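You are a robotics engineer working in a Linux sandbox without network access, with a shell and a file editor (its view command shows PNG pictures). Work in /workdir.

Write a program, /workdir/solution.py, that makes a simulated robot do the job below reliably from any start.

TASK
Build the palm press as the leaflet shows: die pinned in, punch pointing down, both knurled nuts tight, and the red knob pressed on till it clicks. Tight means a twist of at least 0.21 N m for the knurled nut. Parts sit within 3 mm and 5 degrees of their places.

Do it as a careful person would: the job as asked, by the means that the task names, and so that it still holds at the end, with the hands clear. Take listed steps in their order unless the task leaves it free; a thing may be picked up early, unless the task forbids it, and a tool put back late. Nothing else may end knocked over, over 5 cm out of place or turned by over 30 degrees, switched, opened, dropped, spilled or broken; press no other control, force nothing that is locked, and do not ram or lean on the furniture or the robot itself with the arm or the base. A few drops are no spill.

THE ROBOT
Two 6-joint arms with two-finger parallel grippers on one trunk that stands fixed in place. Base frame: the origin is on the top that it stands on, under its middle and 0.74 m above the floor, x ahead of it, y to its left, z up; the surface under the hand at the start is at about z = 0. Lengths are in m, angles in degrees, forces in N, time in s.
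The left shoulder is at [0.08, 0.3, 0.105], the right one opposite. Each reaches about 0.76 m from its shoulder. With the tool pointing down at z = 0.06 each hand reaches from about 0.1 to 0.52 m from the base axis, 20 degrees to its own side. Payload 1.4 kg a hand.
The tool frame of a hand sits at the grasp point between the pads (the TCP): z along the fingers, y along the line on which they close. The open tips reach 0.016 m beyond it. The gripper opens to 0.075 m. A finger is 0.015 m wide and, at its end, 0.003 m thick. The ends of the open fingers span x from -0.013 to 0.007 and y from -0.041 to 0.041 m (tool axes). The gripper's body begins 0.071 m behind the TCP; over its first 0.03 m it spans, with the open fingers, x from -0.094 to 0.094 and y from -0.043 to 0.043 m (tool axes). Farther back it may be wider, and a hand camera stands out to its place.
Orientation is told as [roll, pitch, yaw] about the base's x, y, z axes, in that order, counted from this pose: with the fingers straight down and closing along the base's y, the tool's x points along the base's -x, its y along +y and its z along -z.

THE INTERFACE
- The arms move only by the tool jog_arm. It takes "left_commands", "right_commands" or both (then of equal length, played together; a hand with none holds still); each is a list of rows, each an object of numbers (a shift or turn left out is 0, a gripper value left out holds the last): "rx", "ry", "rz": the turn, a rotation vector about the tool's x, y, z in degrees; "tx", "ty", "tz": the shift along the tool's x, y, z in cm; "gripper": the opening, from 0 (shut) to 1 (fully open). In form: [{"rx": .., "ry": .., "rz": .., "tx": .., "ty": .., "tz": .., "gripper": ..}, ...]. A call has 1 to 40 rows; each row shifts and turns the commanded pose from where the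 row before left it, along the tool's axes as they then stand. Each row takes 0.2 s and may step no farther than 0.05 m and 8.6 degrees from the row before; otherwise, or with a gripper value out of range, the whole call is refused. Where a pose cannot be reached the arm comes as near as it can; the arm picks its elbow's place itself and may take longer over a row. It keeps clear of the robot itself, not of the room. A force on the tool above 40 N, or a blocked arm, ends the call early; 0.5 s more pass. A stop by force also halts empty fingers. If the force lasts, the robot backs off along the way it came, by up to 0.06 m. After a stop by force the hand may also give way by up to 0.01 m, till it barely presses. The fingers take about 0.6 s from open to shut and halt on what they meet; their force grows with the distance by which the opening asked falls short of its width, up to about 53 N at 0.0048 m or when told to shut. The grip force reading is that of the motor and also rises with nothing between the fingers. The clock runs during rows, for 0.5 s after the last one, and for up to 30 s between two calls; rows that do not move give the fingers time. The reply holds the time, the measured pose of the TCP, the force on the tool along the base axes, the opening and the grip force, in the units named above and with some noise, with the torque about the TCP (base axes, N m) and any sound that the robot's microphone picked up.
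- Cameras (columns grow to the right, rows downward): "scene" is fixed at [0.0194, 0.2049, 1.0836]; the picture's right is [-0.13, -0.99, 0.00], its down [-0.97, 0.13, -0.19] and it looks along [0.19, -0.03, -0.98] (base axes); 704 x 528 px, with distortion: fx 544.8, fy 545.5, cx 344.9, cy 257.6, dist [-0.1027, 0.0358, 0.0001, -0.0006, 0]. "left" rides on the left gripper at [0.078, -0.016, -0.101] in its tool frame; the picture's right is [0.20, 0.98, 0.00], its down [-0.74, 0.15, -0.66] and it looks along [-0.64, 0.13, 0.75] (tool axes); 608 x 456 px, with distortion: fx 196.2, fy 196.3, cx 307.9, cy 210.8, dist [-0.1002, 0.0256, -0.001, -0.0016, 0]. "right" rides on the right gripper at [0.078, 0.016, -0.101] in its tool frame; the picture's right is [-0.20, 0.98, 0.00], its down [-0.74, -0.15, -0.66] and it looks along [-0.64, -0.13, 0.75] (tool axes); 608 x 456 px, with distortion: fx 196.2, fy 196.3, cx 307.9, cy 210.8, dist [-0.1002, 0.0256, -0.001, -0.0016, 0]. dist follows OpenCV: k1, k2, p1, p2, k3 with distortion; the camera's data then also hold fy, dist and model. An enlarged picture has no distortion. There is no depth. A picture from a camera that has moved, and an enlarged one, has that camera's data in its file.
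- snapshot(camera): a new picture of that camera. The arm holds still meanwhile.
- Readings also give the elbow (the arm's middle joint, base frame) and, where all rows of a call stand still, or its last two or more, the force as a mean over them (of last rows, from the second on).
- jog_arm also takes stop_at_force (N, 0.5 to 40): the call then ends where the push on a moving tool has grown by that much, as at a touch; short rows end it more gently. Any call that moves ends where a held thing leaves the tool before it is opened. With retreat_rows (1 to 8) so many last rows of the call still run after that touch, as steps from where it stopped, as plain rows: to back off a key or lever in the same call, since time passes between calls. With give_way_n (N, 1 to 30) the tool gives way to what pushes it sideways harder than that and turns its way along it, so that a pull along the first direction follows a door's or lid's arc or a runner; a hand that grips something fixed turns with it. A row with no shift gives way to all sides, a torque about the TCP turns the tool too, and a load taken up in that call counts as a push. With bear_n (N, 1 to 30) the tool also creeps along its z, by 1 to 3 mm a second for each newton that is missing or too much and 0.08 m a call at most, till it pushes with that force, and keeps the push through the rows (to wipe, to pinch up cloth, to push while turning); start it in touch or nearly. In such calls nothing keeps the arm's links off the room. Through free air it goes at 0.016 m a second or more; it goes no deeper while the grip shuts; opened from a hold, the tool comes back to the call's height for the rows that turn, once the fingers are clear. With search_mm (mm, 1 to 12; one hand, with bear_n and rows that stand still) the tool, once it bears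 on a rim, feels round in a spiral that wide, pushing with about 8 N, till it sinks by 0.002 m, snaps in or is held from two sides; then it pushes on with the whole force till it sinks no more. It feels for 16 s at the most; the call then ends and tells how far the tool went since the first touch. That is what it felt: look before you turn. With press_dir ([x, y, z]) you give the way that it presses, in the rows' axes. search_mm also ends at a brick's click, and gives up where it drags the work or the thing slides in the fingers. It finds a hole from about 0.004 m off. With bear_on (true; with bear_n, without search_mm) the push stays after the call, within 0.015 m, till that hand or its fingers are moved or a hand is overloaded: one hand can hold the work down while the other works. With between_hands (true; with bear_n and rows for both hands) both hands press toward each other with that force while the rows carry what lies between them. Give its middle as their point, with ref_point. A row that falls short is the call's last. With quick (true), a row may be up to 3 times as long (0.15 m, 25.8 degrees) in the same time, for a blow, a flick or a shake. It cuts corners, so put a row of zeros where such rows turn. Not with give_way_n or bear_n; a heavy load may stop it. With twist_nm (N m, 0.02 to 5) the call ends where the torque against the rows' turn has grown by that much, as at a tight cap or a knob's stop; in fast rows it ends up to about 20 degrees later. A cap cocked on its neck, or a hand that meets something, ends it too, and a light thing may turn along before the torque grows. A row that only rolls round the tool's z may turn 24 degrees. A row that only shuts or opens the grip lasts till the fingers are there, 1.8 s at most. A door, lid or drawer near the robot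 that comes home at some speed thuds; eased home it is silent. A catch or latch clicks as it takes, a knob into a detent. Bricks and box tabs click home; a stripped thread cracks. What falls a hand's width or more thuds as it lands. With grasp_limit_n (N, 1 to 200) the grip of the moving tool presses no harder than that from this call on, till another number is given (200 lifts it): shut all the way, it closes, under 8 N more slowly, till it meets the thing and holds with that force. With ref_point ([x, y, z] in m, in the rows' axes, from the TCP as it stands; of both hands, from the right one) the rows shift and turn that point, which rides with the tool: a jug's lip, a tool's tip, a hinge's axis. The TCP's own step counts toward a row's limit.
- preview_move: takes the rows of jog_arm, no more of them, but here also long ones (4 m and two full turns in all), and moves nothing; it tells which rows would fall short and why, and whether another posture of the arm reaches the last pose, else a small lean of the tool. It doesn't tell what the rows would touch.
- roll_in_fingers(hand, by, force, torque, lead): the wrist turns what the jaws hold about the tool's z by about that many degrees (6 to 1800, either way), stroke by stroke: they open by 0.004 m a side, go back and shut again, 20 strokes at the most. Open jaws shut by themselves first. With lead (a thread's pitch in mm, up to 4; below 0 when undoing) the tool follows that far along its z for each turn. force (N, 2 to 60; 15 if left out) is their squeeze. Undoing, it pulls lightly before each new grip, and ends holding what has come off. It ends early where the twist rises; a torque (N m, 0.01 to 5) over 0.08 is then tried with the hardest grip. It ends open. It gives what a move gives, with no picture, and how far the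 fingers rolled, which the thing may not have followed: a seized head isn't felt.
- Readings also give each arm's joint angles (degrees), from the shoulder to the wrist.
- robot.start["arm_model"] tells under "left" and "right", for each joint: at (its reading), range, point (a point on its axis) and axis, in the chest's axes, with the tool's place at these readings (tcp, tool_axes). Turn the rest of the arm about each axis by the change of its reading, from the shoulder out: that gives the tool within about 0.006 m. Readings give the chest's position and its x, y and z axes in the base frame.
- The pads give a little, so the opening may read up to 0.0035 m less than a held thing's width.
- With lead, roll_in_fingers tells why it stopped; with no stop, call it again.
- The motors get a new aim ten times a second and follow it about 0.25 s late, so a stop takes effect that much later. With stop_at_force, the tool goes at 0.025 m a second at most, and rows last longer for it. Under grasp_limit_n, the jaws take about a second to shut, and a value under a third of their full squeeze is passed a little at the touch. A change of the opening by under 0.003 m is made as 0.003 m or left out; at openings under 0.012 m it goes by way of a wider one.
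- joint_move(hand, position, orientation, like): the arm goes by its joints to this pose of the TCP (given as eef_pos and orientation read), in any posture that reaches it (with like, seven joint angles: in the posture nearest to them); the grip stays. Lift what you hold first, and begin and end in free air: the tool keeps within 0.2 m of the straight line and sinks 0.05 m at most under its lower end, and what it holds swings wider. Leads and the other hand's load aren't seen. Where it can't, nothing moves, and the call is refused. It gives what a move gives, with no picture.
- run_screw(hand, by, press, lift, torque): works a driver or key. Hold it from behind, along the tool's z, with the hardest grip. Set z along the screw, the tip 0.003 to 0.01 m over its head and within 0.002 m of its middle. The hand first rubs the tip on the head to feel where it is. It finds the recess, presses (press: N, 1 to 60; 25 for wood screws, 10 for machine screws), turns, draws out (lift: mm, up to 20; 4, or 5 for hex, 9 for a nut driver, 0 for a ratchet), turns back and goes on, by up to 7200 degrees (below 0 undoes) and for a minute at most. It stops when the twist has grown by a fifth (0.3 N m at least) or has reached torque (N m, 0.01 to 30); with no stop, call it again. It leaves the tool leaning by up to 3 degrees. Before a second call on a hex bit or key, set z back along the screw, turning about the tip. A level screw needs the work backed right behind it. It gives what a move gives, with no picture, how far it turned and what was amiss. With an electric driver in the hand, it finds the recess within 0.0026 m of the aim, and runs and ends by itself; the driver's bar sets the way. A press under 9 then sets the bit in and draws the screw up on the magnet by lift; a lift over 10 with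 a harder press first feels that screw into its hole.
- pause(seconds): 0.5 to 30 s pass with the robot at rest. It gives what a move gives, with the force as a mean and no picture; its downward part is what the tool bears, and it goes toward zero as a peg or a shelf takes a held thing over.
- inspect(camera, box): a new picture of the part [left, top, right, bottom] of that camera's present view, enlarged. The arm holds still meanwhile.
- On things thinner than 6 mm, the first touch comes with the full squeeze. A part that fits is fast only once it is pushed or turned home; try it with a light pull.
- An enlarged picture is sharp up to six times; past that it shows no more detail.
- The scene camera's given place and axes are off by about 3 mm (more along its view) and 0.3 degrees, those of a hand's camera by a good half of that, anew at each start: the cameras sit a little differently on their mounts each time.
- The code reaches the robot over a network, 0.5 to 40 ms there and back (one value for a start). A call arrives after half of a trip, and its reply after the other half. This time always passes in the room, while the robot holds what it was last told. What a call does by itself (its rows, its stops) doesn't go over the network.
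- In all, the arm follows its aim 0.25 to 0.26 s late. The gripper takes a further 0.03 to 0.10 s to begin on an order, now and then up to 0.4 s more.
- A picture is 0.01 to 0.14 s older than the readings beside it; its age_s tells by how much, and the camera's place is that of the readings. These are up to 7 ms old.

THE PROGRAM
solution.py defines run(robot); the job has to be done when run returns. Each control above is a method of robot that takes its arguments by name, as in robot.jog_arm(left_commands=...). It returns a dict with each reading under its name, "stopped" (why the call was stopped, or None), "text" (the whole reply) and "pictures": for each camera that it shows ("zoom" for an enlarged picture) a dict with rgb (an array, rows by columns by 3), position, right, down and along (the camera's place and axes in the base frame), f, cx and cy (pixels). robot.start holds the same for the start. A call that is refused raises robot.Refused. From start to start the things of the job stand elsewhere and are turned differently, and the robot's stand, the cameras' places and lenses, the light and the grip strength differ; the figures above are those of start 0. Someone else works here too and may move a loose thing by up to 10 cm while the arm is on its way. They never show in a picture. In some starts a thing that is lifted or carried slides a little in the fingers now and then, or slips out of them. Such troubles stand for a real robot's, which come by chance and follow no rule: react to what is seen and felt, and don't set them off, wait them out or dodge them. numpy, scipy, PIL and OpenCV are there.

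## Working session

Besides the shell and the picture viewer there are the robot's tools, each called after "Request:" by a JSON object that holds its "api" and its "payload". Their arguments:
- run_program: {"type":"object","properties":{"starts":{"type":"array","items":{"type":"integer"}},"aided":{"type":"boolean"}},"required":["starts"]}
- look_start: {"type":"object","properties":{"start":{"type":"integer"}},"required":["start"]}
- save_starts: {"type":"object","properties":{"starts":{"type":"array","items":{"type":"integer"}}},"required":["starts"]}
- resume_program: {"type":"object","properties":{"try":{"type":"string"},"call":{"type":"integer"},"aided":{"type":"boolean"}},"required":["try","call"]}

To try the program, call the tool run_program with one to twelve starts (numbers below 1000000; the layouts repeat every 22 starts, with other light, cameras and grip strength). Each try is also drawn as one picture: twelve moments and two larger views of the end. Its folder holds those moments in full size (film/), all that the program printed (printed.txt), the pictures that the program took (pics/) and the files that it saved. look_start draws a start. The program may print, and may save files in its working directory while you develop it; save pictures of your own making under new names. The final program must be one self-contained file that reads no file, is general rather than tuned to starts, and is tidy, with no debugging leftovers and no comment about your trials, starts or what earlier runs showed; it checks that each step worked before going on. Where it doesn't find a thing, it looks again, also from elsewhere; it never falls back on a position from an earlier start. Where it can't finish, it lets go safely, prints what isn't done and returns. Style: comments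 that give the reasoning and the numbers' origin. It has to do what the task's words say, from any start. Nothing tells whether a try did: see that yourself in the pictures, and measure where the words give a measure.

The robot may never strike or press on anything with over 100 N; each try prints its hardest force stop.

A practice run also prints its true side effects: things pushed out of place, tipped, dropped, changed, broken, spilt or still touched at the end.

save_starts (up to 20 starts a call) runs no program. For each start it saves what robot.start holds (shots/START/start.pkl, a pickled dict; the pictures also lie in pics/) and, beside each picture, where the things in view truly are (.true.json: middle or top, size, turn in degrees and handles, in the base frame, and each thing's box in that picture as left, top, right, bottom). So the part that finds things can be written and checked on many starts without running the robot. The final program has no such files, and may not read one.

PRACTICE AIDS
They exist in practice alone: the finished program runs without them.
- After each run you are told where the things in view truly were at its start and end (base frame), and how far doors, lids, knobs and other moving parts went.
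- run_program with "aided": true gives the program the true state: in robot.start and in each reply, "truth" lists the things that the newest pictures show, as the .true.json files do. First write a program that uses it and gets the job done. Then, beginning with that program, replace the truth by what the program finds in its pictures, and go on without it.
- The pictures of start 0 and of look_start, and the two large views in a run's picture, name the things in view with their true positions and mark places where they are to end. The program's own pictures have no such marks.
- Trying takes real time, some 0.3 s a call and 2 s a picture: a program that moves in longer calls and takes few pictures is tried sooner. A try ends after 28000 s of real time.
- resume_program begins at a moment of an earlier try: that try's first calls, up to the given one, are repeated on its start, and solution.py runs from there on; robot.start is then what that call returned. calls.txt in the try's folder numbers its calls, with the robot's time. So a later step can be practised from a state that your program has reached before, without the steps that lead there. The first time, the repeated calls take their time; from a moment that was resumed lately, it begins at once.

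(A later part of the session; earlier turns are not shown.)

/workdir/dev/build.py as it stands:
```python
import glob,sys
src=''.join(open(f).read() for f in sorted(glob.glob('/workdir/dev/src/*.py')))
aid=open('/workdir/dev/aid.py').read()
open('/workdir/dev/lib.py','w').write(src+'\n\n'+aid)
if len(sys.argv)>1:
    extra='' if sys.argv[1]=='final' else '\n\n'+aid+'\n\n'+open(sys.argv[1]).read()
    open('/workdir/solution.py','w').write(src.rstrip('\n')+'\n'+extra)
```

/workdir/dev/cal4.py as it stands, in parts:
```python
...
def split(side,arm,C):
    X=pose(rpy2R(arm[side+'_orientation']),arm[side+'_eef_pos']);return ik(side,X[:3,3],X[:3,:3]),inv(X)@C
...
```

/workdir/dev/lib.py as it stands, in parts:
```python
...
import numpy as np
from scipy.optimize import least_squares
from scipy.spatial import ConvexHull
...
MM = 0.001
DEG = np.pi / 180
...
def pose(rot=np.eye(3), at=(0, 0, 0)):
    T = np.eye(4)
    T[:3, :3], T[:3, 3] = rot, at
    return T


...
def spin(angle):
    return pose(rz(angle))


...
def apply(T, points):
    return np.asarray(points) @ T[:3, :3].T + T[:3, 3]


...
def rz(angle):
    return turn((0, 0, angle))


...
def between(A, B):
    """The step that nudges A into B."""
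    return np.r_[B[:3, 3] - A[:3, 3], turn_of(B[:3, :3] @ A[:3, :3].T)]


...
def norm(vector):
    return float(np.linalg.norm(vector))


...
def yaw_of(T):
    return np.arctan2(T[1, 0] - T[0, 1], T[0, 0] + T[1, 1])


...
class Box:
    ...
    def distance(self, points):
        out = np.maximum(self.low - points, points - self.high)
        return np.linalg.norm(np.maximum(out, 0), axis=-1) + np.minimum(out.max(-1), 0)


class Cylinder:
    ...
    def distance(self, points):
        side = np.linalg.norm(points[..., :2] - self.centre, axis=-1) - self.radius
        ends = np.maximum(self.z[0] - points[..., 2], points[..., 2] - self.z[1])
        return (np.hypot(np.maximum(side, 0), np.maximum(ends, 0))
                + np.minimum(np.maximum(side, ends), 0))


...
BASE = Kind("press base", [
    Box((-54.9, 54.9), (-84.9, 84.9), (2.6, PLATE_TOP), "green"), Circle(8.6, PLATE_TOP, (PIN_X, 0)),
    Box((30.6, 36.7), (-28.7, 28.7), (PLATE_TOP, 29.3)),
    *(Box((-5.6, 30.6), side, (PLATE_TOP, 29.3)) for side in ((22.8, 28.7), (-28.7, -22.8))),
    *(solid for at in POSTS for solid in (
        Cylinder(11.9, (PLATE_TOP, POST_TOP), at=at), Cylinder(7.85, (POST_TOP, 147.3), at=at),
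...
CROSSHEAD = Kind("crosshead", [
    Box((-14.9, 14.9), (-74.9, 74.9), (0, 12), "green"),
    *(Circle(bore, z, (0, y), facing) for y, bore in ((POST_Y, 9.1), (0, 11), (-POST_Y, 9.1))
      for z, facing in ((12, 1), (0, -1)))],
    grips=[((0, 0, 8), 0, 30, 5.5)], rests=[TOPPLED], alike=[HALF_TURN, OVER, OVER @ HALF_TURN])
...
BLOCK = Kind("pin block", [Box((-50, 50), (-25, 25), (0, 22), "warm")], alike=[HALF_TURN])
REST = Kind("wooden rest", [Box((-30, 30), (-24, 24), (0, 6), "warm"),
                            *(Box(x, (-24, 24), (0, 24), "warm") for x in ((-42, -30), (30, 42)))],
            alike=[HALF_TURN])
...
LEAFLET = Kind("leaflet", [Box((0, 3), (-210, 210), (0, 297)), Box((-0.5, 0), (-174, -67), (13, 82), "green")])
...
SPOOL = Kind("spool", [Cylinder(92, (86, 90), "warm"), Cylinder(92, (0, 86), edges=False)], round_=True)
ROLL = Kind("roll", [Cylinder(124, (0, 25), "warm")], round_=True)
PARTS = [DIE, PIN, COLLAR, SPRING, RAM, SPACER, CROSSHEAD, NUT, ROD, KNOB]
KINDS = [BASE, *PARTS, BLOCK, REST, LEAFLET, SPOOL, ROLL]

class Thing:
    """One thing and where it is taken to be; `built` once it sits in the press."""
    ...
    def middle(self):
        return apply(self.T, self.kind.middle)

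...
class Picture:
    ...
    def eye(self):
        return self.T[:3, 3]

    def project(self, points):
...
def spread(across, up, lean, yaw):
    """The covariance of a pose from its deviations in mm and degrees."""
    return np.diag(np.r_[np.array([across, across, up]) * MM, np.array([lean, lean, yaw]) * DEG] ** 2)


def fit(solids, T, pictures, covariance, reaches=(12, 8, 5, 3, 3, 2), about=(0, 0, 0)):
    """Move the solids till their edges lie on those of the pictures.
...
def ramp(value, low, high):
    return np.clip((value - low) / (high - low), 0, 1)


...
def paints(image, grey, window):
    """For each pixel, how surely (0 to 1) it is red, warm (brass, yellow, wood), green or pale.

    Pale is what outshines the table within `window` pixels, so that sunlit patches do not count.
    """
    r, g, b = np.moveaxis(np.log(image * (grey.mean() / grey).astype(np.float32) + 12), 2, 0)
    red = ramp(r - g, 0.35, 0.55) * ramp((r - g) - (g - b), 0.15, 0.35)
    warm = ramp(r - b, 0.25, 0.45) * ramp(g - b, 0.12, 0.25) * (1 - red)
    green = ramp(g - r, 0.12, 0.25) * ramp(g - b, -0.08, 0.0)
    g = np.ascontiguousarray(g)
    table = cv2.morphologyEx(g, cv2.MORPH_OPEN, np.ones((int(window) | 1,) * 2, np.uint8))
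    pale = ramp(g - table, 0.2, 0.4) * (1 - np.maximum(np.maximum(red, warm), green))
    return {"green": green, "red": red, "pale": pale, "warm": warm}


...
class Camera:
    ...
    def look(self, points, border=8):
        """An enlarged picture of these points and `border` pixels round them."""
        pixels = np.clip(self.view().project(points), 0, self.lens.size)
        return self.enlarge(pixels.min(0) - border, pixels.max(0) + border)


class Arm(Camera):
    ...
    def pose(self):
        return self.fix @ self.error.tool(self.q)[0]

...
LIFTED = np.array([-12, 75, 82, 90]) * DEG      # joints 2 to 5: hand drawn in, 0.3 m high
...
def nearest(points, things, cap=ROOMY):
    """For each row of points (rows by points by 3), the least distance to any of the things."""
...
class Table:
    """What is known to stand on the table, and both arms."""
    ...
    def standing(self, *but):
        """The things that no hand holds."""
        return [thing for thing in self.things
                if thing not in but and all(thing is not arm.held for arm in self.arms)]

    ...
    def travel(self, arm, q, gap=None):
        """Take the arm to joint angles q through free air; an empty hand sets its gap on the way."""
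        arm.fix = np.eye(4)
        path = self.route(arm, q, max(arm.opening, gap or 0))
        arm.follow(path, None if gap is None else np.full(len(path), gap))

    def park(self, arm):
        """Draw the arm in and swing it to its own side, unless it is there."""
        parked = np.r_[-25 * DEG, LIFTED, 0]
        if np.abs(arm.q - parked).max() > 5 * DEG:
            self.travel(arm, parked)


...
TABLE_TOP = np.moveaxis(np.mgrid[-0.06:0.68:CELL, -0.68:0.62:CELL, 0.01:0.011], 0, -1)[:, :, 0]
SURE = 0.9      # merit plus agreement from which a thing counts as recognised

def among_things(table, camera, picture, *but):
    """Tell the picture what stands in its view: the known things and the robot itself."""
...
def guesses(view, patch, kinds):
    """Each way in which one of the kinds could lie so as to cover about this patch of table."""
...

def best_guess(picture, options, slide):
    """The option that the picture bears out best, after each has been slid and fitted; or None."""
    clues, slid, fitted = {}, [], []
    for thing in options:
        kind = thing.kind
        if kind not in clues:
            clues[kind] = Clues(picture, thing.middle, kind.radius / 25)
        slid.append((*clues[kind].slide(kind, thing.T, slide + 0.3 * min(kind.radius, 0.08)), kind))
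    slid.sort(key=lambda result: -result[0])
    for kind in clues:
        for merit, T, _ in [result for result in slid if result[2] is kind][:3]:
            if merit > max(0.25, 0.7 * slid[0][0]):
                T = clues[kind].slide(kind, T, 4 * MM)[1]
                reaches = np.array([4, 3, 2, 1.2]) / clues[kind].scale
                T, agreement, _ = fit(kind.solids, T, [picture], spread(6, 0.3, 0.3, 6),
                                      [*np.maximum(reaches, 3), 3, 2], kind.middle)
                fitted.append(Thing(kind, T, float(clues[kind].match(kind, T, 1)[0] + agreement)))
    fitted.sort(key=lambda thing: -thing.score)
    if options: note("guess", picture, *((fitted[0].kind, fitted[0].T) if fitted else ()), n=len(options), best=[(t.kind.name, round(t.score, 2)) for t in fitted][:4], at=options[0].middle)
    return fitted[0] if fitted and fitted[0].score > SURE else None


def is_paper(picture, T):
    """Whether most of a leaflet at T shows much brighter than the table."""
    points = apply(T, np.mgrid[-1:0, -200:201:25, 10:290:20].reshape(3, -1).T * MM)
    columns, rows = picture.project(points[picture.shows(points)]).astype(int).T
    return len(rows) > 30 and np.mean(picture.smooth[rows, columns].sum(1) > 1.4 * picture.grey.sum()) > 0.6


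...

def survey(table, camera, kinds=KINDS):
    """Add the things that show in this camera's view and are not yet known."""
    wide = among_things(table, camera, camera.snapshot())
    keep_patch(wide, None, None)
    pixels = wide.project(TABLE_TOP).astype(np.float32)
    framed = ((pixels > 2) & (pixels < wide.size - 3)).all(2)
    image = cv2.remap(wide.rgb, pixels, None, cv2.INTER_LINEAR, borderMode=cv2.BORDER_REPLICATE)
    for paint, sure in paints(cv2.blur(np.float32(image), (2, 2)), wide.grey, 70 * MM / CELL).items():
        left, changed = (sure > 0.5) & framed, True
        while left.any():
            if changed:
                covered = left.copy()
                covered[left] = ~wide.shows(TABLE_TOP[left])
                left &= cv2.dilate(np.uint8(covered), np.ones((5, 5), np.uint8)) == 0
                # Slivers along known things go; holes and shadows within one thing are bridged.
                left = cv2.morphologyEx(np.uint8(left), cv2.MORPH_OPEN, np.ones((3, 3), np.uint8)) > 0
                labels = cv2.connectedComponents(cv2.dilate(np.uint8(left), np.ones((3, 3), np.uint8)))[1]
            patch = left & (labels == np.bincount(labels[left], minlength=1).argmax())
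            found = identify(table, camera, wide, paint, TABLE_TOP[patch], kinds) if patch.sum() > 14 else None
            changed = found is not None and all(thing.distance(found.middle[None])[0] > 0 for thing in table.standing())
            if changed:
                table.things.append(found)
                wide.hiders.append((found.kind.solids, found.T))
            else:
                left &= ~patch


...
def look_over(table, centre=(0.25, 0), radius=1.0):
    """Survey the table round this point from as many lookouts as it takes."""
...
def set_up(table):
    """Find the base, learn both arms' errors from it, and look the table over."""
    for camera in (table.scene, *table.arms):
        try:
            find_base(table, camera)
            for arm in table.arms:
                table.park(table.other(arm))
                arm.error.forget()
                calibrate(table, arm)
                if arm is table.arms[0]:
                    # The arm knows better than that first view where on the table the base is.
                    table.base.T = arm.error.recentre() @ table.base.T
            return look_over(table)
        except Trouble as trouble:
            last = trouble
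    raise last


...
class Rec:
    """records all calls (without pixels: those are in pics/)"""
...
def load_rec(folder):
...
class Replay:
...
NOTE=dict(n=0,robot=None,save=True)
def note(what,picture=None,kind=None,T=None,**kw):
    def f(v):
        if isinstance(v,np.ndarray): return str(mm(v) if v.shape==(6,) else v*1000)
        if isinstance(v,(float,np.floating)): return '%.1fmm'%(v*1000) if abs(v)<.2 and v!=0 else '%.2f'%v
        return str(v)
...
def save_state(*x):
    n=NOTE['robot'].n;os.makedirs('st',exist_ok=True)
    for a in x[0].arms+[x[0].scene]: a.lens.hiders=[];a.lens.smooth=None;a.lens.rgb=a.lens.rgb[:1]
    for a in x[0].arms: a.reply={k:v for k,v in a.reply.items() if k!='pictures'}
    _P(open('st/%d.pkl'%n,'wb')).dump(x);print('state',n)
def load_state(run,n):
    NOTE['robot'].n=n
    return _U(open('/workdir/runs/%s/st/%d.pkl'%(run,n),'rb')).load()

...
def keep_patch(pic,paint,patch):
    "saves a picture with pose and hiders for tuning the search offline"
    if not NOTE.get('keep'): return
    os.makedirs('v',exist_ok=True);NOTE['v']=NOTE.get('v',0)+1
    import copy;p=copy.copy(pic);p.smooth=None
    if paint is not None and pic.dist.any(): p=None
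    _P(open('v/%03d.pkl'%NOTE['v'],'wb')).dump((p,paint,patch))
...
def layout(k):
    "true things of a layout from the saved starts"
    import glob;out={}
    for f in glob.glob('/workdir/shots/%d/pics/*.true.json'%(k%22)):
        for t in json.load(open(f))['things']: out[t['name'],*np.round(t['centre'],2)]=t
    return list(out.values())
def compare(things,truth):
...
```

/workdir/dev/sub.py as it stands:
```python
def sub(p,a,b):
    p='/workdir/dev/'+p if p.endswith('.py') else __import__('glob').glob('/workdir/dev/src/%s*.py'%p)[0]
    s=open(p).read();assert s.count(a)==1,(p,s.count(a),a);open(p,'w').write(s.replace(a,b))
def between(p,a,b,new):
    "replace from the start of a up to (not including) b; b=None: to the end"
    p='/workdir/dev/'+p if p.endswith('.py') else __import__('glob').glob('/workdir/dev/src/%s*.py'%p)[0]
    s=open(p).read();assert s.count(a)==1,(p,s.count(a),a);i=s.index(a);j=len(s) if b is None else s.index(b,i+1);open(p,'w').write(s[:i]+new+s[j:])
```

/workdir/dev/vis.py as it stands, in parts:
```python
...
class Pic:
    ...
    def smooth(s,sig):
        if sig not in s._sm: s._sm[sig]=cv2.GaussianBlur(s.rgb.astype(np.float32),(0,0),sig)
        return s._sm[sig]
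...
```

View /workdir/view/a.png

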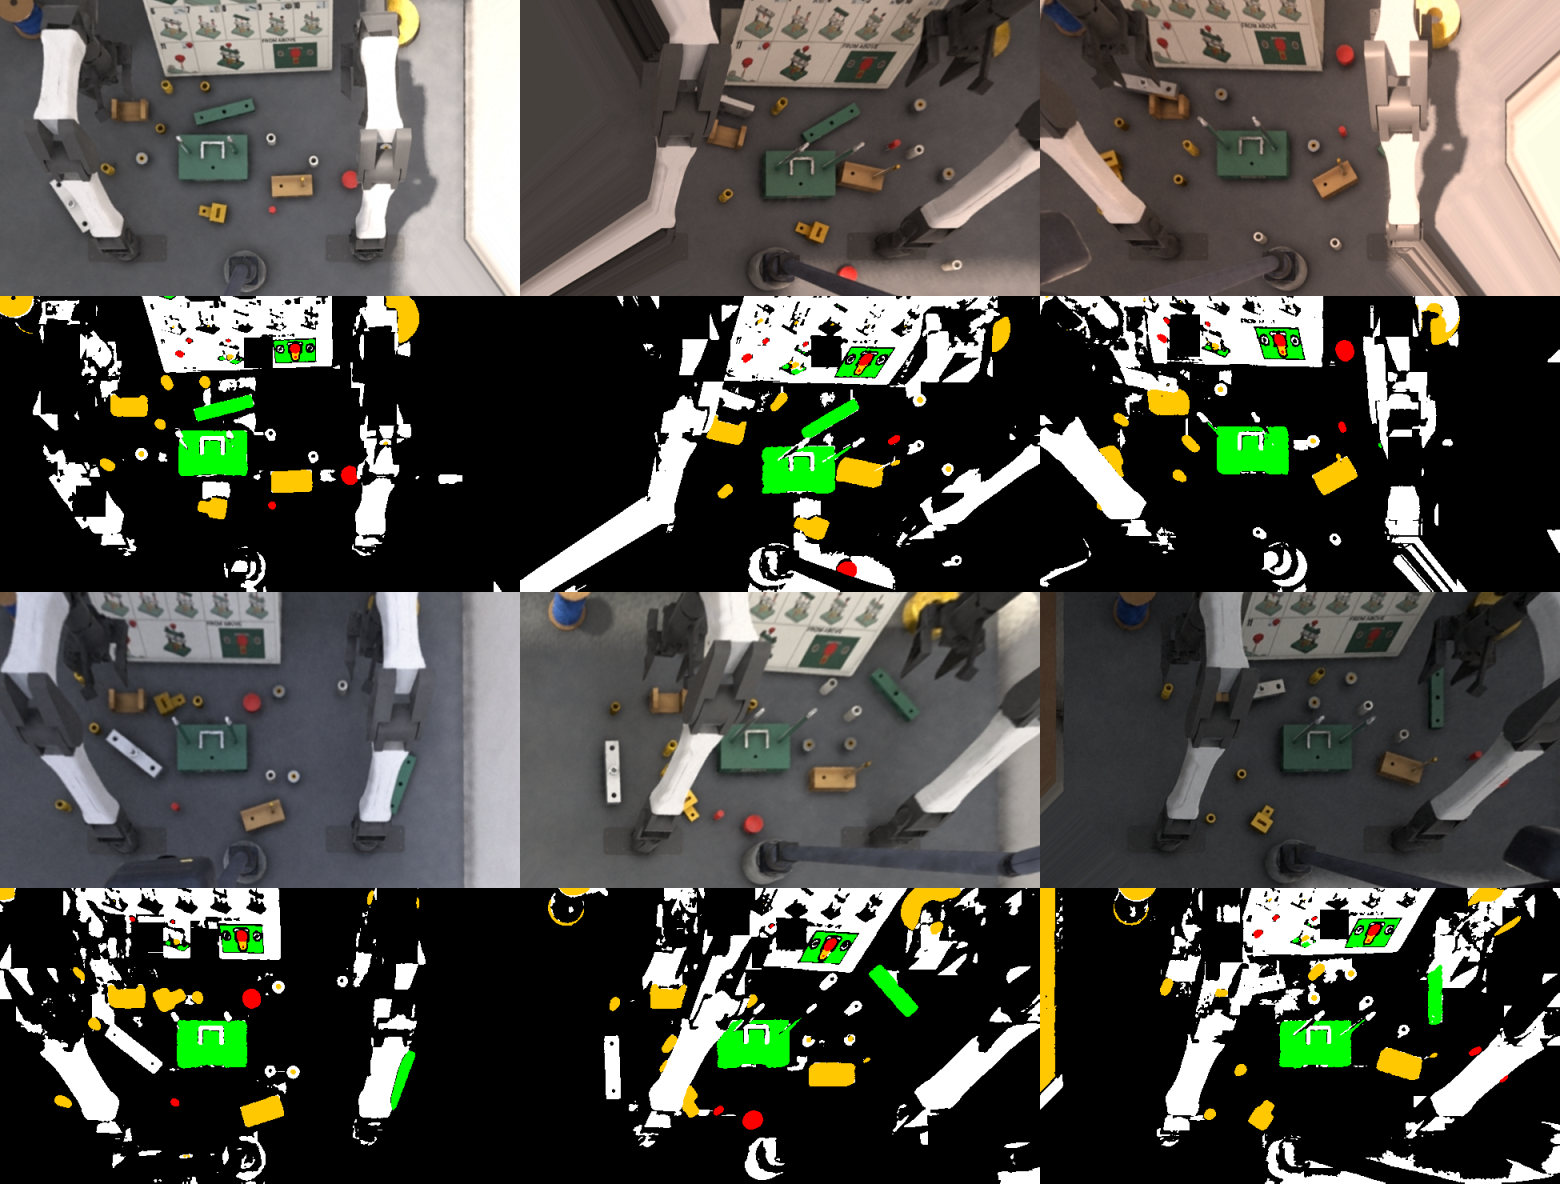

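```bash
cd /workdir/dev; python3 - <<'E'
from sub import *
sub('10','from scipy.optimize','from scipy.ndimage import percentile_filter\nfrom scipy.optimize')
sub('35','''    table = cv2.morphologyEx(g, cv2.MORPH_OPEN, np.ones((int(window) | 1,) * 2, np.uint8))
''','''    # The opening alone would take the shadows round things for the table's own brightness.
    step = max(int(window / 8), 1)
    table = np.maximum(cv2.morphologyEx(g, cv2.MORPH_OPEN, np.ones((int(window) | 1,) * 2, np.uint8)),
                       cv2.resize(percentile_filter(g[::step, ::step], 35, 15), g.shape[::-1]))
''')
between('55','def is_paper','def survey','''def find_leaflet(table, picture):
    """Try the leaflet all over the far table: bright paper, a green panel, darker table round it."""
    bright = ramp(picture.smooth.sum(2) / picture.grey.sum(), 1.2, 1.6)
    green = paints(picture.smooth, picture.grey, 40)["green"]
    rest = LEAFLET.rests[0]
    paper = np.array([(0, y, z) for y in range(-200, 201, 50) for z in (6, 95, 140, 230, 285)])
    panel = np.array([(0, y, z) for y in (-168, -140, -100, -73) for z in (19, 48, 76)])
    around = np.array([(0, y, -14) for y in range(-200, 201, 50)] + [(0, y, z) for y in (222, -222) for z in (10, 30)])
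    places = np.mgrid[0.4:0.66:0.008, -0.4:0.4:0.01, 0:1].reshape(3, -1).T
    best = 0, None
    for yaw in np.arange(-30, 31, 3) * DEG:
        merit = 0
        for points, image in ((paper, bright), (panel, green), (around, 1 - bright)):
            pixels = picture.project(apply(spin(yaw) @ rest, points * MM) + places[:, None])
            merit += cv2.remap(image, np.float32(pixels), None, cv2.INTER_LINEAR, borderValue=0.3).mean(1) / 3
        best = max(best, (merit.max(), pose(rz(yaw), places[merit.argmax()]) @ rest), key=lambda pair: pair[0])
    known = next((thing for thing in table.things if thing.kind is LEAFLET), None)
    note("leaflet", merit=best[0], at=apply(best[1], LEAFLET.middle), yaw=yaw_of(best[1]) / DEG)
    if best[0] > (known.score if known else 0.72):
        T = fit(LEAFLET.solids, best[1], [picture], spread(6, 0.5, 0.5, 2), (6, 4, 3, 2), LEAFLET.middle)[0]
        note("leaflet", picture, LEAFLET, T, at=apply(T, LEAFLET.middle))
        table.things = [thing for thing in table.things if thing is not known] + [Thing(LEAFLET, T, best[0])]


def identify(table, camera, wide, paint, patch, kinds):
    """What makes this patch of paint, if anything known does."""
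    options = list(guesses(wide, patch, [kind for kind in kinds if kind.paint == paint]))
    if not options:
        return None
    points = np.vstack([patch[::5], *(thing.corners for thing in options)])
    picture = among_things(table, camera, camera.look(points))
    keep_patch(picture, paint, patch)
    return best_guess(picture, options, 0.6 * np.linalg.norm(patch - patch.mean(0), axis=1).max())


''')
sub('25','KINDS = [BASE, *PARTS, BLOCK, REST, LEAFLET, SPOOL, ROLL]','LOOSE = [*PARTS, BLOCK, REST, SPOOL, ROLL]')
sub('55','kinds=KINDS','kinds=LOOSE')
sub('55','SURE = 0.9 ','SURE = 1.0 ')
sub('aid.py','*KINDS,','*LOOSE,BASE,LEAFLET,')
E
cat > /tmp/a.py <<'E'
import sys;sys.path.insert(0,'/workdir/dev')
from lib import *
NOTE['save']=False
class R:
    def __init__(s,k): s.start=pickle.load(open(f'/workdir/shots/{k}/start.pkl','rb'))
    def snapshot(s,camera): return s.start
    def inspect(s,camera,box): return {'pictures':{'zoom':s.start['pictures'][camera]}}
import lib
for k in (2,13):
    tb=Table(R(k));survey(tb,tb.scene,[BASE,CROSSHEAD])
lib.note=lambda *a,**k:None
for k in range(24):
    tb=Table(R(k));t0=time.time();o=[]
    for c in (tb.scene,*tb.arms):
        tb.things=[];find_leaflet(tb,among_things(tb,c,c.snapshot()));o+=[[(*np.round(t.middle[:2],3).tolist(),round(yaw_of(t.T)/DEG),round(float(t.score),2)) for t in tb.things]]
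    print(k,o,'%.1f'%(time.time()-t0))
E
python3 build.py; python3 /tmp/a.py
```

```text
0 guess crosshead n=45 best=[('crosshead', 1.72), ('crosshead', 1.69), ('press base', 1.5), ('press base', 1.49)] at=[281.93  85.52  75.3 ]
0 guess crosshead n=45 best=[('crosshead', 1.78), ('press base', 1.5), ('press base', 1.49), ('crosshead', 1.23)] at=[281.93  85.52  75.3 ]
0 guess crosshead n=30 best=[('crosshead', 0.86), ('crosshead', 0.75), ('crosshead', 0.71)] at=[538.35 -87.83   6.  ]
0 guess crosshead n=30 best=[('crosshead', 0.85), ('crosshead', 0.76), ('crosshead', 0.74)] at=[ 540.5  -149.56    6.  ]
0 guess crosshead n=51 best=[('crosshead', 1.83), ('crosshead', 1.82), ('press base', 1.44), ('press base', 1.42)] at=[240.38 -77.62  75.3 ]
0 guess crosshead n=51 best=[('crosshead', 1.84), ('crosshead', 1.83), ('press base', 1.44), ('press base', 1.42)] at=[240.38 -77.62  75.3 ]
0 guess crosshead n=30 best=[('crosshead', 0.91), ('crosshead', 0.8), ('crosshead', 0.68)] at=[ 512.25 -210.5     6.  ]
0 guess crosshead n=30 best=[('crosshead', 0.9), ('crosshead', 0.86), ('crosshead', 0.7)] at=[ 512.24 -272.81    6.  ]
0 [[(0.567, 0.06, 3, 0.88)], [], []] 1.1
1 [[(0.578, 0.043, 2, 0.8)], [], []] 1.2
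2 [[(0.569, 0.001, 2, 0.8)], [], []] 1.3
3 [[(0.596, -0.041, 0, 0.73)], [], []] 1.3
4 [[(0.549, -0.164, -1, 0.78)], [], []] 1.0
5 [[(0.584, 0.027, 3, 0.86)], [], []] 1.0
6 [[], [], []] 1.1
7 [[(0.56, -0.073, 2, 0.81)], [], []] 1.1
8 [[], [(0.507, 0.158, -2, 0.74)], []] 1.0
9 [[(0.55, -0.01, 0, 0.76)], [], []] 1.0
10 [[(0.587, -0.068, 1, 0.76)], [], []] 1.0
11 [[(0.572, -0.02, 1, 0.78)], [], []] 1.1
12 [[(0.589, -0.035, -1, 0.77)], [], []] 1.0
13 [[(0.537, -0.1, -1, 0.8)], [], []] 1.0
14 [[], [], []] 1.0
15 [[(0.583, 0.121, -2, 0.82)], [(0.579, 0.113, -3, 0.76)], []] 1.3
16 [[(0.563, -0.13, 5, 0.75)], [], []] 1.3
17 [[], [(0.499, 0.178, 4, 0.74)], []] 1.2
18 [[(0.587, 0.056, 2, 0.79)], [], []] 1.6
19 [[(0.551, -0.139, 5, 0.82)], [], []] 1.6
20 [[(0.529, 0.076, -1, 0.86)], [], []] 1.5
21 [[(0.578, 0.126, -1, 0.76)], [(0.587, 0.134, 4, 0.82)], []] 1.3
22 [[(0.557, 0.057, 3, 0.77)], [], []] 1.5
23 [[(0.587, 0.045, 2, 0.83)], [], []] 1.4
```

```bash
cd /workdir/dev; python3 - <<'E'
from sub import *
sub('55','def best_guess(picture, options, slide):','def best_guess(picture, options, slide, known):')
sub('55','''    slid.sort(key=lambda result: -result[0])
''','''    taken = nearest(np.array([apply(T, [kind.middle]) for _, T, kind in slid]), known) < 3 * MM
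    slid = sorted(itertools.compress(slid, ~taken), key=lambda result: -result[0])
''')
sub('55','axis=1).max())\n\n\ndef survey','axis=1).max(),\n                      table.standing())\n\n\ndef survey')
sub('55','''            changed = found is not None and all(thing.distance(found.middle[None])[0] > 0 for thing in table.standing())
''','''            changed = found is not None
''')
sub('55','''    framed = ((pixels > 2) & (pixels < wide.size - 3)).all(2)
''','''    # Nothing is judged from a view that is flatter than 25 degrees.
    framed = (((pixels > 2) & (pixels < wide.size - 3)).all(2) & ((TABLE_TOP - wide.eye) @ wide.T[:3, 2] > 0)
              & (np.linalg.norm((TABLE_TOP - wide.eye)[..., :2], axis=2) < 2.1 * wide.eye[2]))
''')
sub('60','''            return look_over(table)
''','''                table.travel(arm, np.r_[35 * DEG, LIFTED, 0])
                find_leaflet(table, arm.snapshot())
            return look_over(table)
''')
E
cat > t_x.py <<'E'
def run(robot):
    robot=NOTE['robot']=Rec(robot);NOTE['keep']=True;tb=Table(robot);t0=time.process_time()
    out=sys.stdout;sys.stdout=open('log.txt','w')
    try: set_up(tb)
    except Trouble as e: print('TROUBLE',e,file=out)
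    for a in tb.arms: tb.park(a)
    save_state(tb);sys.stdout.flush();sys.stdout=out;print('cpu',round(time.process_time()-t0))
E
python3 build.py t_x.py
```

```text
(no output)
```

Request:
{"api": "run_program", "payload": {"starts": [32,30,35], "aided": true}}

```text
start 32: the program crashed; ended at 30 s after 12 calls; force stops 0; side effects: none; picture: runs/026_start32/film.png
truly, at the start (base frame, m): brass die middle [0.112, 0.058, 0.01], turned 57.0 degrees; red die pin middle [0.263, -0.461, 0.018], turned 6.0 degrees; ram plate middle [0.421, 0.081, 0.023], turned 107.0 degrees; green crosshead middle [0.414, -0.378, 0.006], turned 0.0 degrees; push rod middle [0.228, -0.309, 0.049], turned -107.0 degrees; brass collar middle [0.219, 0.117, 0.01], turned -21.0 degrees; yellow press spring middle [0.424, 0.304, 0.02], turned -130.0 degrees; white spacer middle [0.386, -0.193, 0.014], turned -112.0 degrees; brass collar middle [0.109, 0.194, 0.01], turned -18.0 degrees; yellow press spring middle [0.463, -0.07, 0.02], turned -140.0 degrees; white spacer middle [0.315, -0.283, 0.014], turned -126.0 degrees; red palm knob middle [0.208, -0.524, 0.015], turned 107.0 degrees; knurled nut middle [0.459, -0.157, 0.009], turned 46.0 degrees; knurled nut middle [0.399, -0.065, 0.009], turned -140.0 degrees; wooden rest middle [0.405, 0.14, 0.012], turned -90.0 degrees; pin block middle [0.236, -0.284, 0.011], turned -107.0 degrees
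truly, at the end (base frame, m): brass die middle [0.112, 0.058, 0.01], turned 57.0 degrees; red die pin middle [0.263, -0.461, 0.018], turned 6.0 degrees; ram plate middle [0.421, 0.081, 0.023], turned 107.0 degrees; green crosshead middle [0.414, -0.378, 0.006], turned 0.0 degrees; push rod middle [0.228, -0.309, 0.049], turned -107.0 degrees; yellow press spring middle [0.424, 0.304, 0.02], turned -130.0 degrees; white spacer middle [0.386, -0.193, 0.014], turned -112.0 degrees; brass collar middle [0.109, 0.194, 0.01], turned -18.0 degrees; yellow press spring middle [0.463, -0.07, 0.02], turned -140.0 degrees; white spacer middle [0.315, -0.283, 0.014], turned -126.0 degrees; red palm knob middle [0.208, -0.524, 0.015], turned 107.0 degrees; knurled nut middle [0.459, -0.157, 0.009], turned 46.0 degrees; knurled nut middle [0.399, -0.065, 0.009], turned -140.0 degrees; pin block middle [0.236, -0.284, 0.011], turned -107.0 degrees; press base middle [0.285, -0.07, 0.074], turned -90.0 degrees
Traceback (most recent call last):
  File "solution.py", line 1949, in run
    try: set_up(tb)
         ~~~~~~^^^^
  File "solution.py", line 1349, in set_up
    calibrate(table, arm)
    ~~~~~~~~~^^^^^^^^^^^^
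  File "solution.py", line 1321, in calibrate
    learnt += learn_from_base(table, arm, loose=learnt < 3)
              ~~~~~~~~~~~~~~~^^^^^^^^^^^^^^^^^^^^^^^^^^^^^^
  File "solution.py", line 1289, in learn_from_base
    clues = Clues(picture, base[:3, 3], 2.5 * MM)
  File "solution.py", line 549, in __init__
    self.paints = paints(image, picture.grey, 45 * MM / depth * picture.focal[0] * self.scale)
                  ~~~~~~^^^^^^^^^^^^^^^^^^^^^^^^^^^^^^^^^^^^^^^^^^^^^^^^^^^^^^^^^^^^^^^^^^^^^^
  File "solution.py", line 533, in paints
    table = np.maximum(cv2.morphologyEx(g, cv2.MORPH_OPEN, np.ones((int(window) | 1,) * 2, np.uint8)),
                                                           ~~~~~~~^^^^^^^^^^^^^^^^^^^^^^^^^^^^^^^^^^
ValueError: negative dimensions are not allowed

start 30: the program crashed; ended at 239 s after 116 calls; force stops 2, the hardest at 40 N; side effects: none; picture: runs/026_start30/film.png
truly, at the start (base frame, m): brass die middle [0.118, 0.084, 0.01], turned 159.0 degrees; red die pin middle [0.467, -0.241, 0.018], turned -170.0 degrees; ram plate middle [0.198, 0.177, 0.019], turned -11.0 degrees; green crosshead middle [0.357, -0.249, 0.006], turned 106.0 degrees; push rod middle [0.266, -0.226, 0.049], turned -64.0 degrees; brass collar middle [0.171, 0.322, 0.01], turned 106.0 degrees; yellow press spring middle [0.4, 0.157, 0.02], turned 59.0 degrees; white spacer middle [0.383, 0.028, 0.014], turned 171.0 degrees; brass collar middle [0.169, 0.005, 0.01], turned -109.0 degrees; yellow press spring middle [0.201, 0.101, 0.02], turned -169.0 degrees; white spacer middle [0.135, -0.131, 0.014], turned 101.0 degrees; red palm knob middle [0.16, -0.371, 0.015], turned 173.0 degrees; knurled nut middle [0.095,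 -0.025, 0.009], turned -7.0 degrees; knurled nut middle [0.269, -0.102, 0.009], turned 59.0 degrees; wooden rest middle [0.405, 0.24, 0.012], turned -90.0 degrees; pin block middle [0.255, -0.202, 0.011], turned -64.0 degrees
truly, at the end (base frame, m): brass die middle [0.118, 0.084, 0.01], turned 159.0 degrees; red die pin middle [0.467, -0.241, 0.018], turned -170.0 degrees; ram plate middle [0.198, 0.177, 0.019], turned -11.0 degrees; green crosshead middle [0.357, -0.249, 0.006], turned 106.0 degrees; push rod middle [0.266, -0.226, 0.049], turned -64.0 degrees; brass collar middle [0.171, 0.322, 0.01], turned 106.0 degrees; yellow press spring middle [0.4, 0.157, 0.02], turned 59.0 degrees; white spacer middle [0.383, 0.028, 0.014], turned 171.0 degrees; brass collar middle [0.169, 0.005, 0.01], turned -109.0 degrees; yellow press spring middle [0.201, 0.101, 0.02], turned -169.0 degrees; white spacer middle [0.135, -0.131, 0.014], turned 101.0 degrees; red palm knob middle [0.16, -0.371, 0.015], turned 173.0 degrees; knurled nut middle [0.095, -0.025, 0.009], turned -7.0 degrees; knurled nut middle [0.269, -0.102, 0.009], turned 59.0 degrees; wooden rest middle [0.405, 0.24, 0.012], turned -90.0 degrees; leaflet middle [0.556, 0.157, 0.133], turned -89.0 degrees
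TROUBLE no free way for the right arm
Traceback (most recent call last):
  File "solution.py", line 1951, in run
    for a in tb.arms: tb.park(a)
                      ~~~~~~~^^^
  File "solution.py", line 1089, in park
    self.travel(arm, parked)
    ~~~~~~~~~~~^^^^^^^^^^^^^
  File "solution.py", line 1082, in travel
    path = self.route(arm, q, max(arm.opening, gap or 0))
  File "solution.py", line 1077, in route
    raise Trouble(f"no free way for the {arm.side} arm")
<run_path>.Trouble: no free way for the right arm

start 35: the program crashed; ended at 30 s after 11 calls; force stops 0; side effects: none; picture: runs/026_start35/film.png
truly, at the start (base frame, m): brass die middle [0.097, -0.103, 0.01], turned 159.0 degrees; red die pin middle [0.304, -0.298, 0.018], turned 106.0 degrees; ram plate middle [0.409, 0.12, 0.016], turned 72.0 degrees; green crosshead middle [0.365, -0.154, 0.006], turned 120.0 degrees; push rod middle [0.224, -0.251, 0.049], turned -102.0 degrees; brass collar middle [0.319, 0.265, 0.01], turned 178.0 degrees; yellow press spring middle [0.181, 0.113, 0.02], turned -69.0 degrees; white spacer middle [0.29, -0.357, 0.014], turned 141.0 degrees; yellow press spring middle [0.401, -0.02, 0.02], turned 41.0 degrees; white spacer middle [0.009, -0.448, 0.014], turned -135.0 degrees; red palm knob middle [-0.015, -0.187, 0.015], turned 156.0 degrees; knurled nut middle [0.406, -0.369, 0.009], turned 143.0 degrees; knurled nut middle [0.235, -0.439, 0.009], turned -49.0 degrees; pin block middle [0.229, -0.225, 0.011], turned -102.0 degrees; blue cord spool middle [0.585, 0.39, 0.045], turned -90.0 degrees; wooden rest middle [0.336, 0.107, 0.012], turned -104.0 degrees
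truly, at the end (base frame, m): brass die middle [0.097, -0.103, 0.01], turned 159.0 degrees; red die pin middle [0.304, -0.298, 0.018], turned 106.0 degrees; ram plate middle [0.409, 0.12, 0.016], turned 72.0 degrees; green crosshead middle [0.365, -0.154, 0.006], turned 120.0 degrees; push rod middle [0.224, -0.251, 0.049], turned -102.0 degrees; brass collar middle [0.319, 0.265, 0.01], turned 178.0 degrees; white spacer middle [0.29, -0.357, 0.014], turned 141.0 degrees; yellow press spring middle [0.401, -0.02, 0.02], turned 41.0 degrees; white spacer middle [0.009, -0.448, 0.014], turned -135.0 degrees; red palm knob middle [-0.015, -0.187, 0.015], turned 156.0 degrees; knurled nut middle [0.406, -0.369, 0.009], turned 143.0 degrees; knurled nut middle [0.235, -0.439, 0.009], turned -49.0 degrees; pin block middle [0.229, -0.225, 0.011], turned -102.0 degrees; yellow webbing roll middle [0.575, -0.52, 0.013], turned -90.0 degrees
Traceback (most recent call last):
  File "solution.py", line 1949, in run
    try: set_up(tb)
         ~~~~~~^^^^
  File "solution.py", line 1349, in set_up
    calibrate(table, arm)
    ~~~~~~~~~^^^^^^^^^^^^
  File "solution.py", line 1321, in calibrate
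    learnt += learn_from_base(table, arm, loose=learnt < 3)
              ~~~~~~~~~~~~~~~^^^^^^^^^^^^^^^^^^^^^^^^^^^^^^
  File "solution.py", line 1289, in learn_from_base
    clues = Clues(picture, base[:3, 3], 2.5 * MM)
  File "solution.py", line 549, in __init__
    self.paints = paints(image, picture.grey, 45 * MM / depth * picture.focal[0] * self.scale)
                  ~~~~~~^^^^^^^^^^^^^^^^^^^^^^^^^^^^^^^^^^^^^^^^^^^^^^^^^^^^^^^^^^^^^^^^^^^^^^
  File "solution.py", line 533, in paints
    table = np.maximum(cv2.morphologyEx(g, cv2.MORPH_OPEN, np.ones((int(window) | 1,) * 2, np.uint8)),
                                                           ~~~~~~~^^^^^^^^^^^^^^^^^^^^^^^^^^^^^^^^^^
ValueError: negative dimensions are not allowed
```

```bash
cd /workdir/dev; cat > cmp.py <<'E'
import sys,glob;sys.path.insert(0,'/workdir/dev')
from lib import *
class N: n=0
NOTE['robot']=N()
for d in sorted(sum((glob.glob('/workdir/runs/%s'%a) for a in sys.argv[1:]),[])):
    fs=sorted(glob.glob(d+'/st/*.pkl'),key=lambda f:int(f.split('/')[-1][:-4]))
    if not fs: print(d,'no state');continue
    k=int(d.split('start')[-1]);tb=load_state(d.split('/')[-1],int(fs[0].split('/')[-1][:-4]))[0]
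    print('==',d[-12:],'layout',k%22,'calls',fs[0].split('/')[-1][:-4]);compare(tb.things,layout(k))
E
python3 cmp.py '026*'; grep -v "base#" ../runs/026_start32/log.txt | cut -c1-200
```

```text
/workdir/runs/026_start30 no state
/workdir/runs/026_start32 no state
/workdir/runs/026_start35 no state
4 guess#1 press base n=30 best=[('press base', 1.32), ('press base', 1.32), ('press base', 1.32)] at=[284.15 -98.8   75.3 ]
5 guess#2  n=8 best=[] at=[ 416.42 -373.07   75.3 ]
```

```bash
cd /workdir/runs; cut -c1-170 026_start32/log.txt | head; cut -c1-170 026_start35/log.txt | head -4; cut -c1-170 026_start30/log.txt | head -70; cd ../dev; cat > stops.py <<'E'
import sys;sys.path.insert(0,'/workdir/dev')
from lib import *
for d in sys.argv[1:]:
    r=load_rec('/workdir/runs/'+d)
    for i,e in enumerate(r):
        if e[3].get('stopped') and 'torque grew' not in e[3]['stopped']:
            x=e[3];side='left' if 'left' in x['stopped'] else 'right';print(d,e[0],x['t'],x['stopped'][:90],x[side+'_eef_pos'],x[side+'_joint angles'],x[side+'_contact_force'])
            b=next(b[3] for b in r[i-1::-1] if 't' in b[3]);print('   from',b[side+'_eef_pos'],b[side+'_joint angles'],len(e[2].get(side+'_commands',[])))
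E
python3 stops.py 026_start30
```

```text
4 guess#1 press base n=30 best=[('press base', 1.32), ('press base', 1.32), ('press base', 1.32)] at=[284.15 -98.8   75.3 ]
5 guess#2  n=8 best=[] at=[ 416.42 -373.07   75.3 ]
7 base#3 press base ag=0.82 moved=[ 7.24 -3.07 -4.57  2.69 -1.51 -0.16]
9 base#4 press base ag=0.80 moved=[-3.94 -2.45  0.67  0.02  0.09 -0.24]
4 guess#1 press base n=30 best=[('press base', 1.08), ('press base', 0.86), ('press base', 0.61)] at=[226.55 -99.29  75.3 ]
6 base#2 press base ag=0.85 moved=[ 3.62  3.1  -0.17  2.43  1.48  1.25]
8 base#3 press base ag=0.88 moved=[-0.54 -0.79  0.49  0.09 -0.05 -0.14]
4 guess#1 press base n=30 best=[('press base', 1.39), ('press base', 1.38), ('press base', 0.99)] at=[288.95  38.61  75.3 ]
6 base#2 press base ag=0.87 moved=[-8.25 -0.23 -0.06 -3.69  1.06  3.56]
8 base#3 press base ag=0.82 moved=[ 0.1   0.09 -0.08  0.35  0.32 -0.16]
10 base#4 press base ag=0.86 moved=[ 2.26  1.35 -0.36  0.28  0.23  0.19]
12 base#5 press base ag=0.83 moved=[-0.39  1.39 -0.05 -0.02 -0.04 -0.2 ]
14 base#6 press base ag=0.84 moved=[-0.8   0.23 -0.15 -0.11  0.02 -0.08]
16 base#7 press base ag=0.81 moved=[-0.93 -0.55 -0.15  0.05  0.04 -0.01]
18 base#8 press base ag=0.84 moved=[-1.39 -0.63 -0.44  0.25  0.03 -0.34]
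20 base#9 press base ag=0.82 moved=[ 0.11 -0.34 -0.22  0.07 -0.02 -0.16]
22 leaflet  merit=0.83 at=[536.   150.   133.11] yaw=0.00
22 leaflet#10 leaflet at=[535.28 150.62 133.19]
25 base#11 press base ag=0.84 moved=[ 7.83 -6.58 -1.58 -1.9  -0.43  0.88]
27 base#12 press base ag=0.85 moved=[ 0.63  0.67 -1.59 -0.35  0.06 -0.02]
29 base#13 press base ag=0.86 moved=[-1.71  0.64 -0.15 -0.08 -0.1   0.39]
31 base#14 press base ag=0.89 moved=[-0.97 -0.82 -0.55 -0.12  0.01  0.13]
33 base#15 press base ag=0.91 moved=[-1.21  0.62  0.18 -0.03 -0.15 -0.03]
35 base#16 press base ag=0.87 moved=[-0.6   0.08  0.12 -0.13  0.13  0.06]
38 base#17 press base ag=0.00 moved=[-0.  0.  0. -0.  0. -0.]
43 guess#18 press base n=30 best=[('press base', 1.57), ('press base', 1.57), ('press base', 0.83)] at=[298.05  11.42  75.3 ]
44 guess#19 press base n=30 best=[('press base', 0.6), ('press base', 0.55), ('press base', 0.54)] at=[530.88  15.5   75.3 ]
46 base#20 press base ag=0.83 moved=[ -8.07 -12.06  -0.37  -3.63   1.03   3.42]
48 base#21 press base ag=0.82 moved=[ 0.05  0.33  0.38  0.36  0.35 -0.08]
50 base#22 press base ag=0.86 moved=[ 1.94  1.19 -0.44  0.12  0.24  0.27]
52 base#23 press base ag=0.85 moved=[-0.15  1.31  0.18 -0.04  0.01 -0.3 ]
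54 base#24 press base ag=0.87 moved=[-0.45  0.18  0.01 -0.15  0.05 -0.07]
56 base#25 press base ag=0.82 moved=[-0.74 -0.69 -0.18  0.1   0.09  0.03]
58 base#26 press base ag=0.83 moved=[-1.96 -0.77 -0.66  0.22 -0.07 -0.26]
60 base#27 press base ag=0.81 moved=[-0.29 -0.28 -0.35  0.06  0.03 -0.13]
62 leaflet  merit=0.80 at=[536.   150.   133.11] yaw=0.00
62 leaflet#28 leaflet at=[535.06 149.41 133.17]
65 base#29 press base ag=0.84 moved=[ 7.07 -7.65 -1.9  -1.99 -0.48  0.83]
67 base#30 press base ag=0.87 moved=[ 0.33  1.05 -1.44 -0.34  0.02 -0.08]
69 base#31 press base ag=0.86 moved=[-1.86  0.58  0.16 -0.06 -0.13  0.26]
71 base#32 press base ag=0.88 moved=[-1.13 -0.63 -0.7  -0.03 -0.06  0.13]
73 base#33 press base ag=0.89 moved=[-1.08  0.73  0.04  0.02 -0.14 -0.04]
75 base#34 press base ag=0.88 moved=[-0.79  0.28  0.32 -0.15  0.09  0.02]
80 guess#35 press base n=30 best=[('press base', 1.62), ('press base', 1.62), ('press base', 0.78)] at=[288.75  25.59  75.3 ]
81 guess#36 press base n=30 best=[('press base', 0.56), ('press base', 0.55), ('press base', 0.54)] at=[528.27  54.66  75.3 ]
84 base#37 press base ag=0.82 moved=[-10.43 -14.23  -0.09  -3.59   1.14   3.71]
86 base#38 press base ag=0.83 moved=[ 0.54  0.15  0.19  0.28  0.25 -0.26]
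88 base#39 press base ag=0.86 moved=[ 1.74  1.38 -0.42  0.11  0.23  0.34]
90 base#40 press base ag=0.82 moved=[-0.4   0.72 -0.    0.03 -0.11 -0.16]
92 base#41 press base ag=0.85 moved=[-0.65 -0.18 -0.59 -0.15 -0.09 -0.04]
94 base#42 press base ag=0.82 moved=[-1.16 -0.45 -0.1   0.06  0.07 -0.11]
96 base#43 press base ag=0.84 moved=[-1.65 -0.81 -0.59  0.26 -0.11 -0.33]
98 base#44 press base ag=0.79 moved=[-0.26 -0.29 -0.63  0.02  0.01 -0.19]
100 leaflet  merit=0.79 at=[536.   150.   133.11] yaw=0.00
100 leaflet#45 leaflet at=[534.87 150.73 133.19]
103 base#46 press base ag=0.89 moved=[ 7.64 -6.9  -0.91 -1.95 -0.36  0.83]
105 base#47 press base ag=0.83 moved=[ 0.04  0.14 -1.6  -0.19  0.2   0.16]
107 base#48 press base ag=0.81 moved=[-1.01  0.34  0.08 -0.05 -0.    0.42]
109 base#49 press base ag=0.89 moved=[-0.99 -1.02 -0.9  -0.13  0.01  0.25]
111 base#50 press base ag=0.89 moved=[-1.38  0.83 -0.23  0.19  0.    0.08]
113 base#51 press base ag=0.84 moved=[-0.68 -1.11  0.63 -0.25  0.16 -0.3 ]
116 base#52 press base ag=0.00 moved=[-0.  0.  0.  0.  0.  0.]
026_start30 39 82.6 stopped in row 29 (right hand): the force on the tool passed its limit at 40 N (the readin [0.2526, -0.5749, 0.7216] [-54.9, -2.8, 0.0, 45.3, 8.2, 101.5, 49.3] [-0.2, 4.1, -6.2]
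   from [0.0262, -0.3258, 0.8545] [-142.4, -10.4, 0.0, 39.0, -25.9, 104.7, 98.3] 40
026_start30 76 155.0 stopped in row 39 (right hand): the force on the tool passed its limit at 40 N (the readin [0.3337, -0.5628, 0.5717] [-57.4, -3.8, 0.0, 53.1, 31.6, 66.1, 33.3] [-0.8, 2.9, -3.2]
   from [0.2935, -0.0108, 0.2357] [42.3, 13.3, 0.0, 66.4, 80.4, 58.3, -55.3] 40
```

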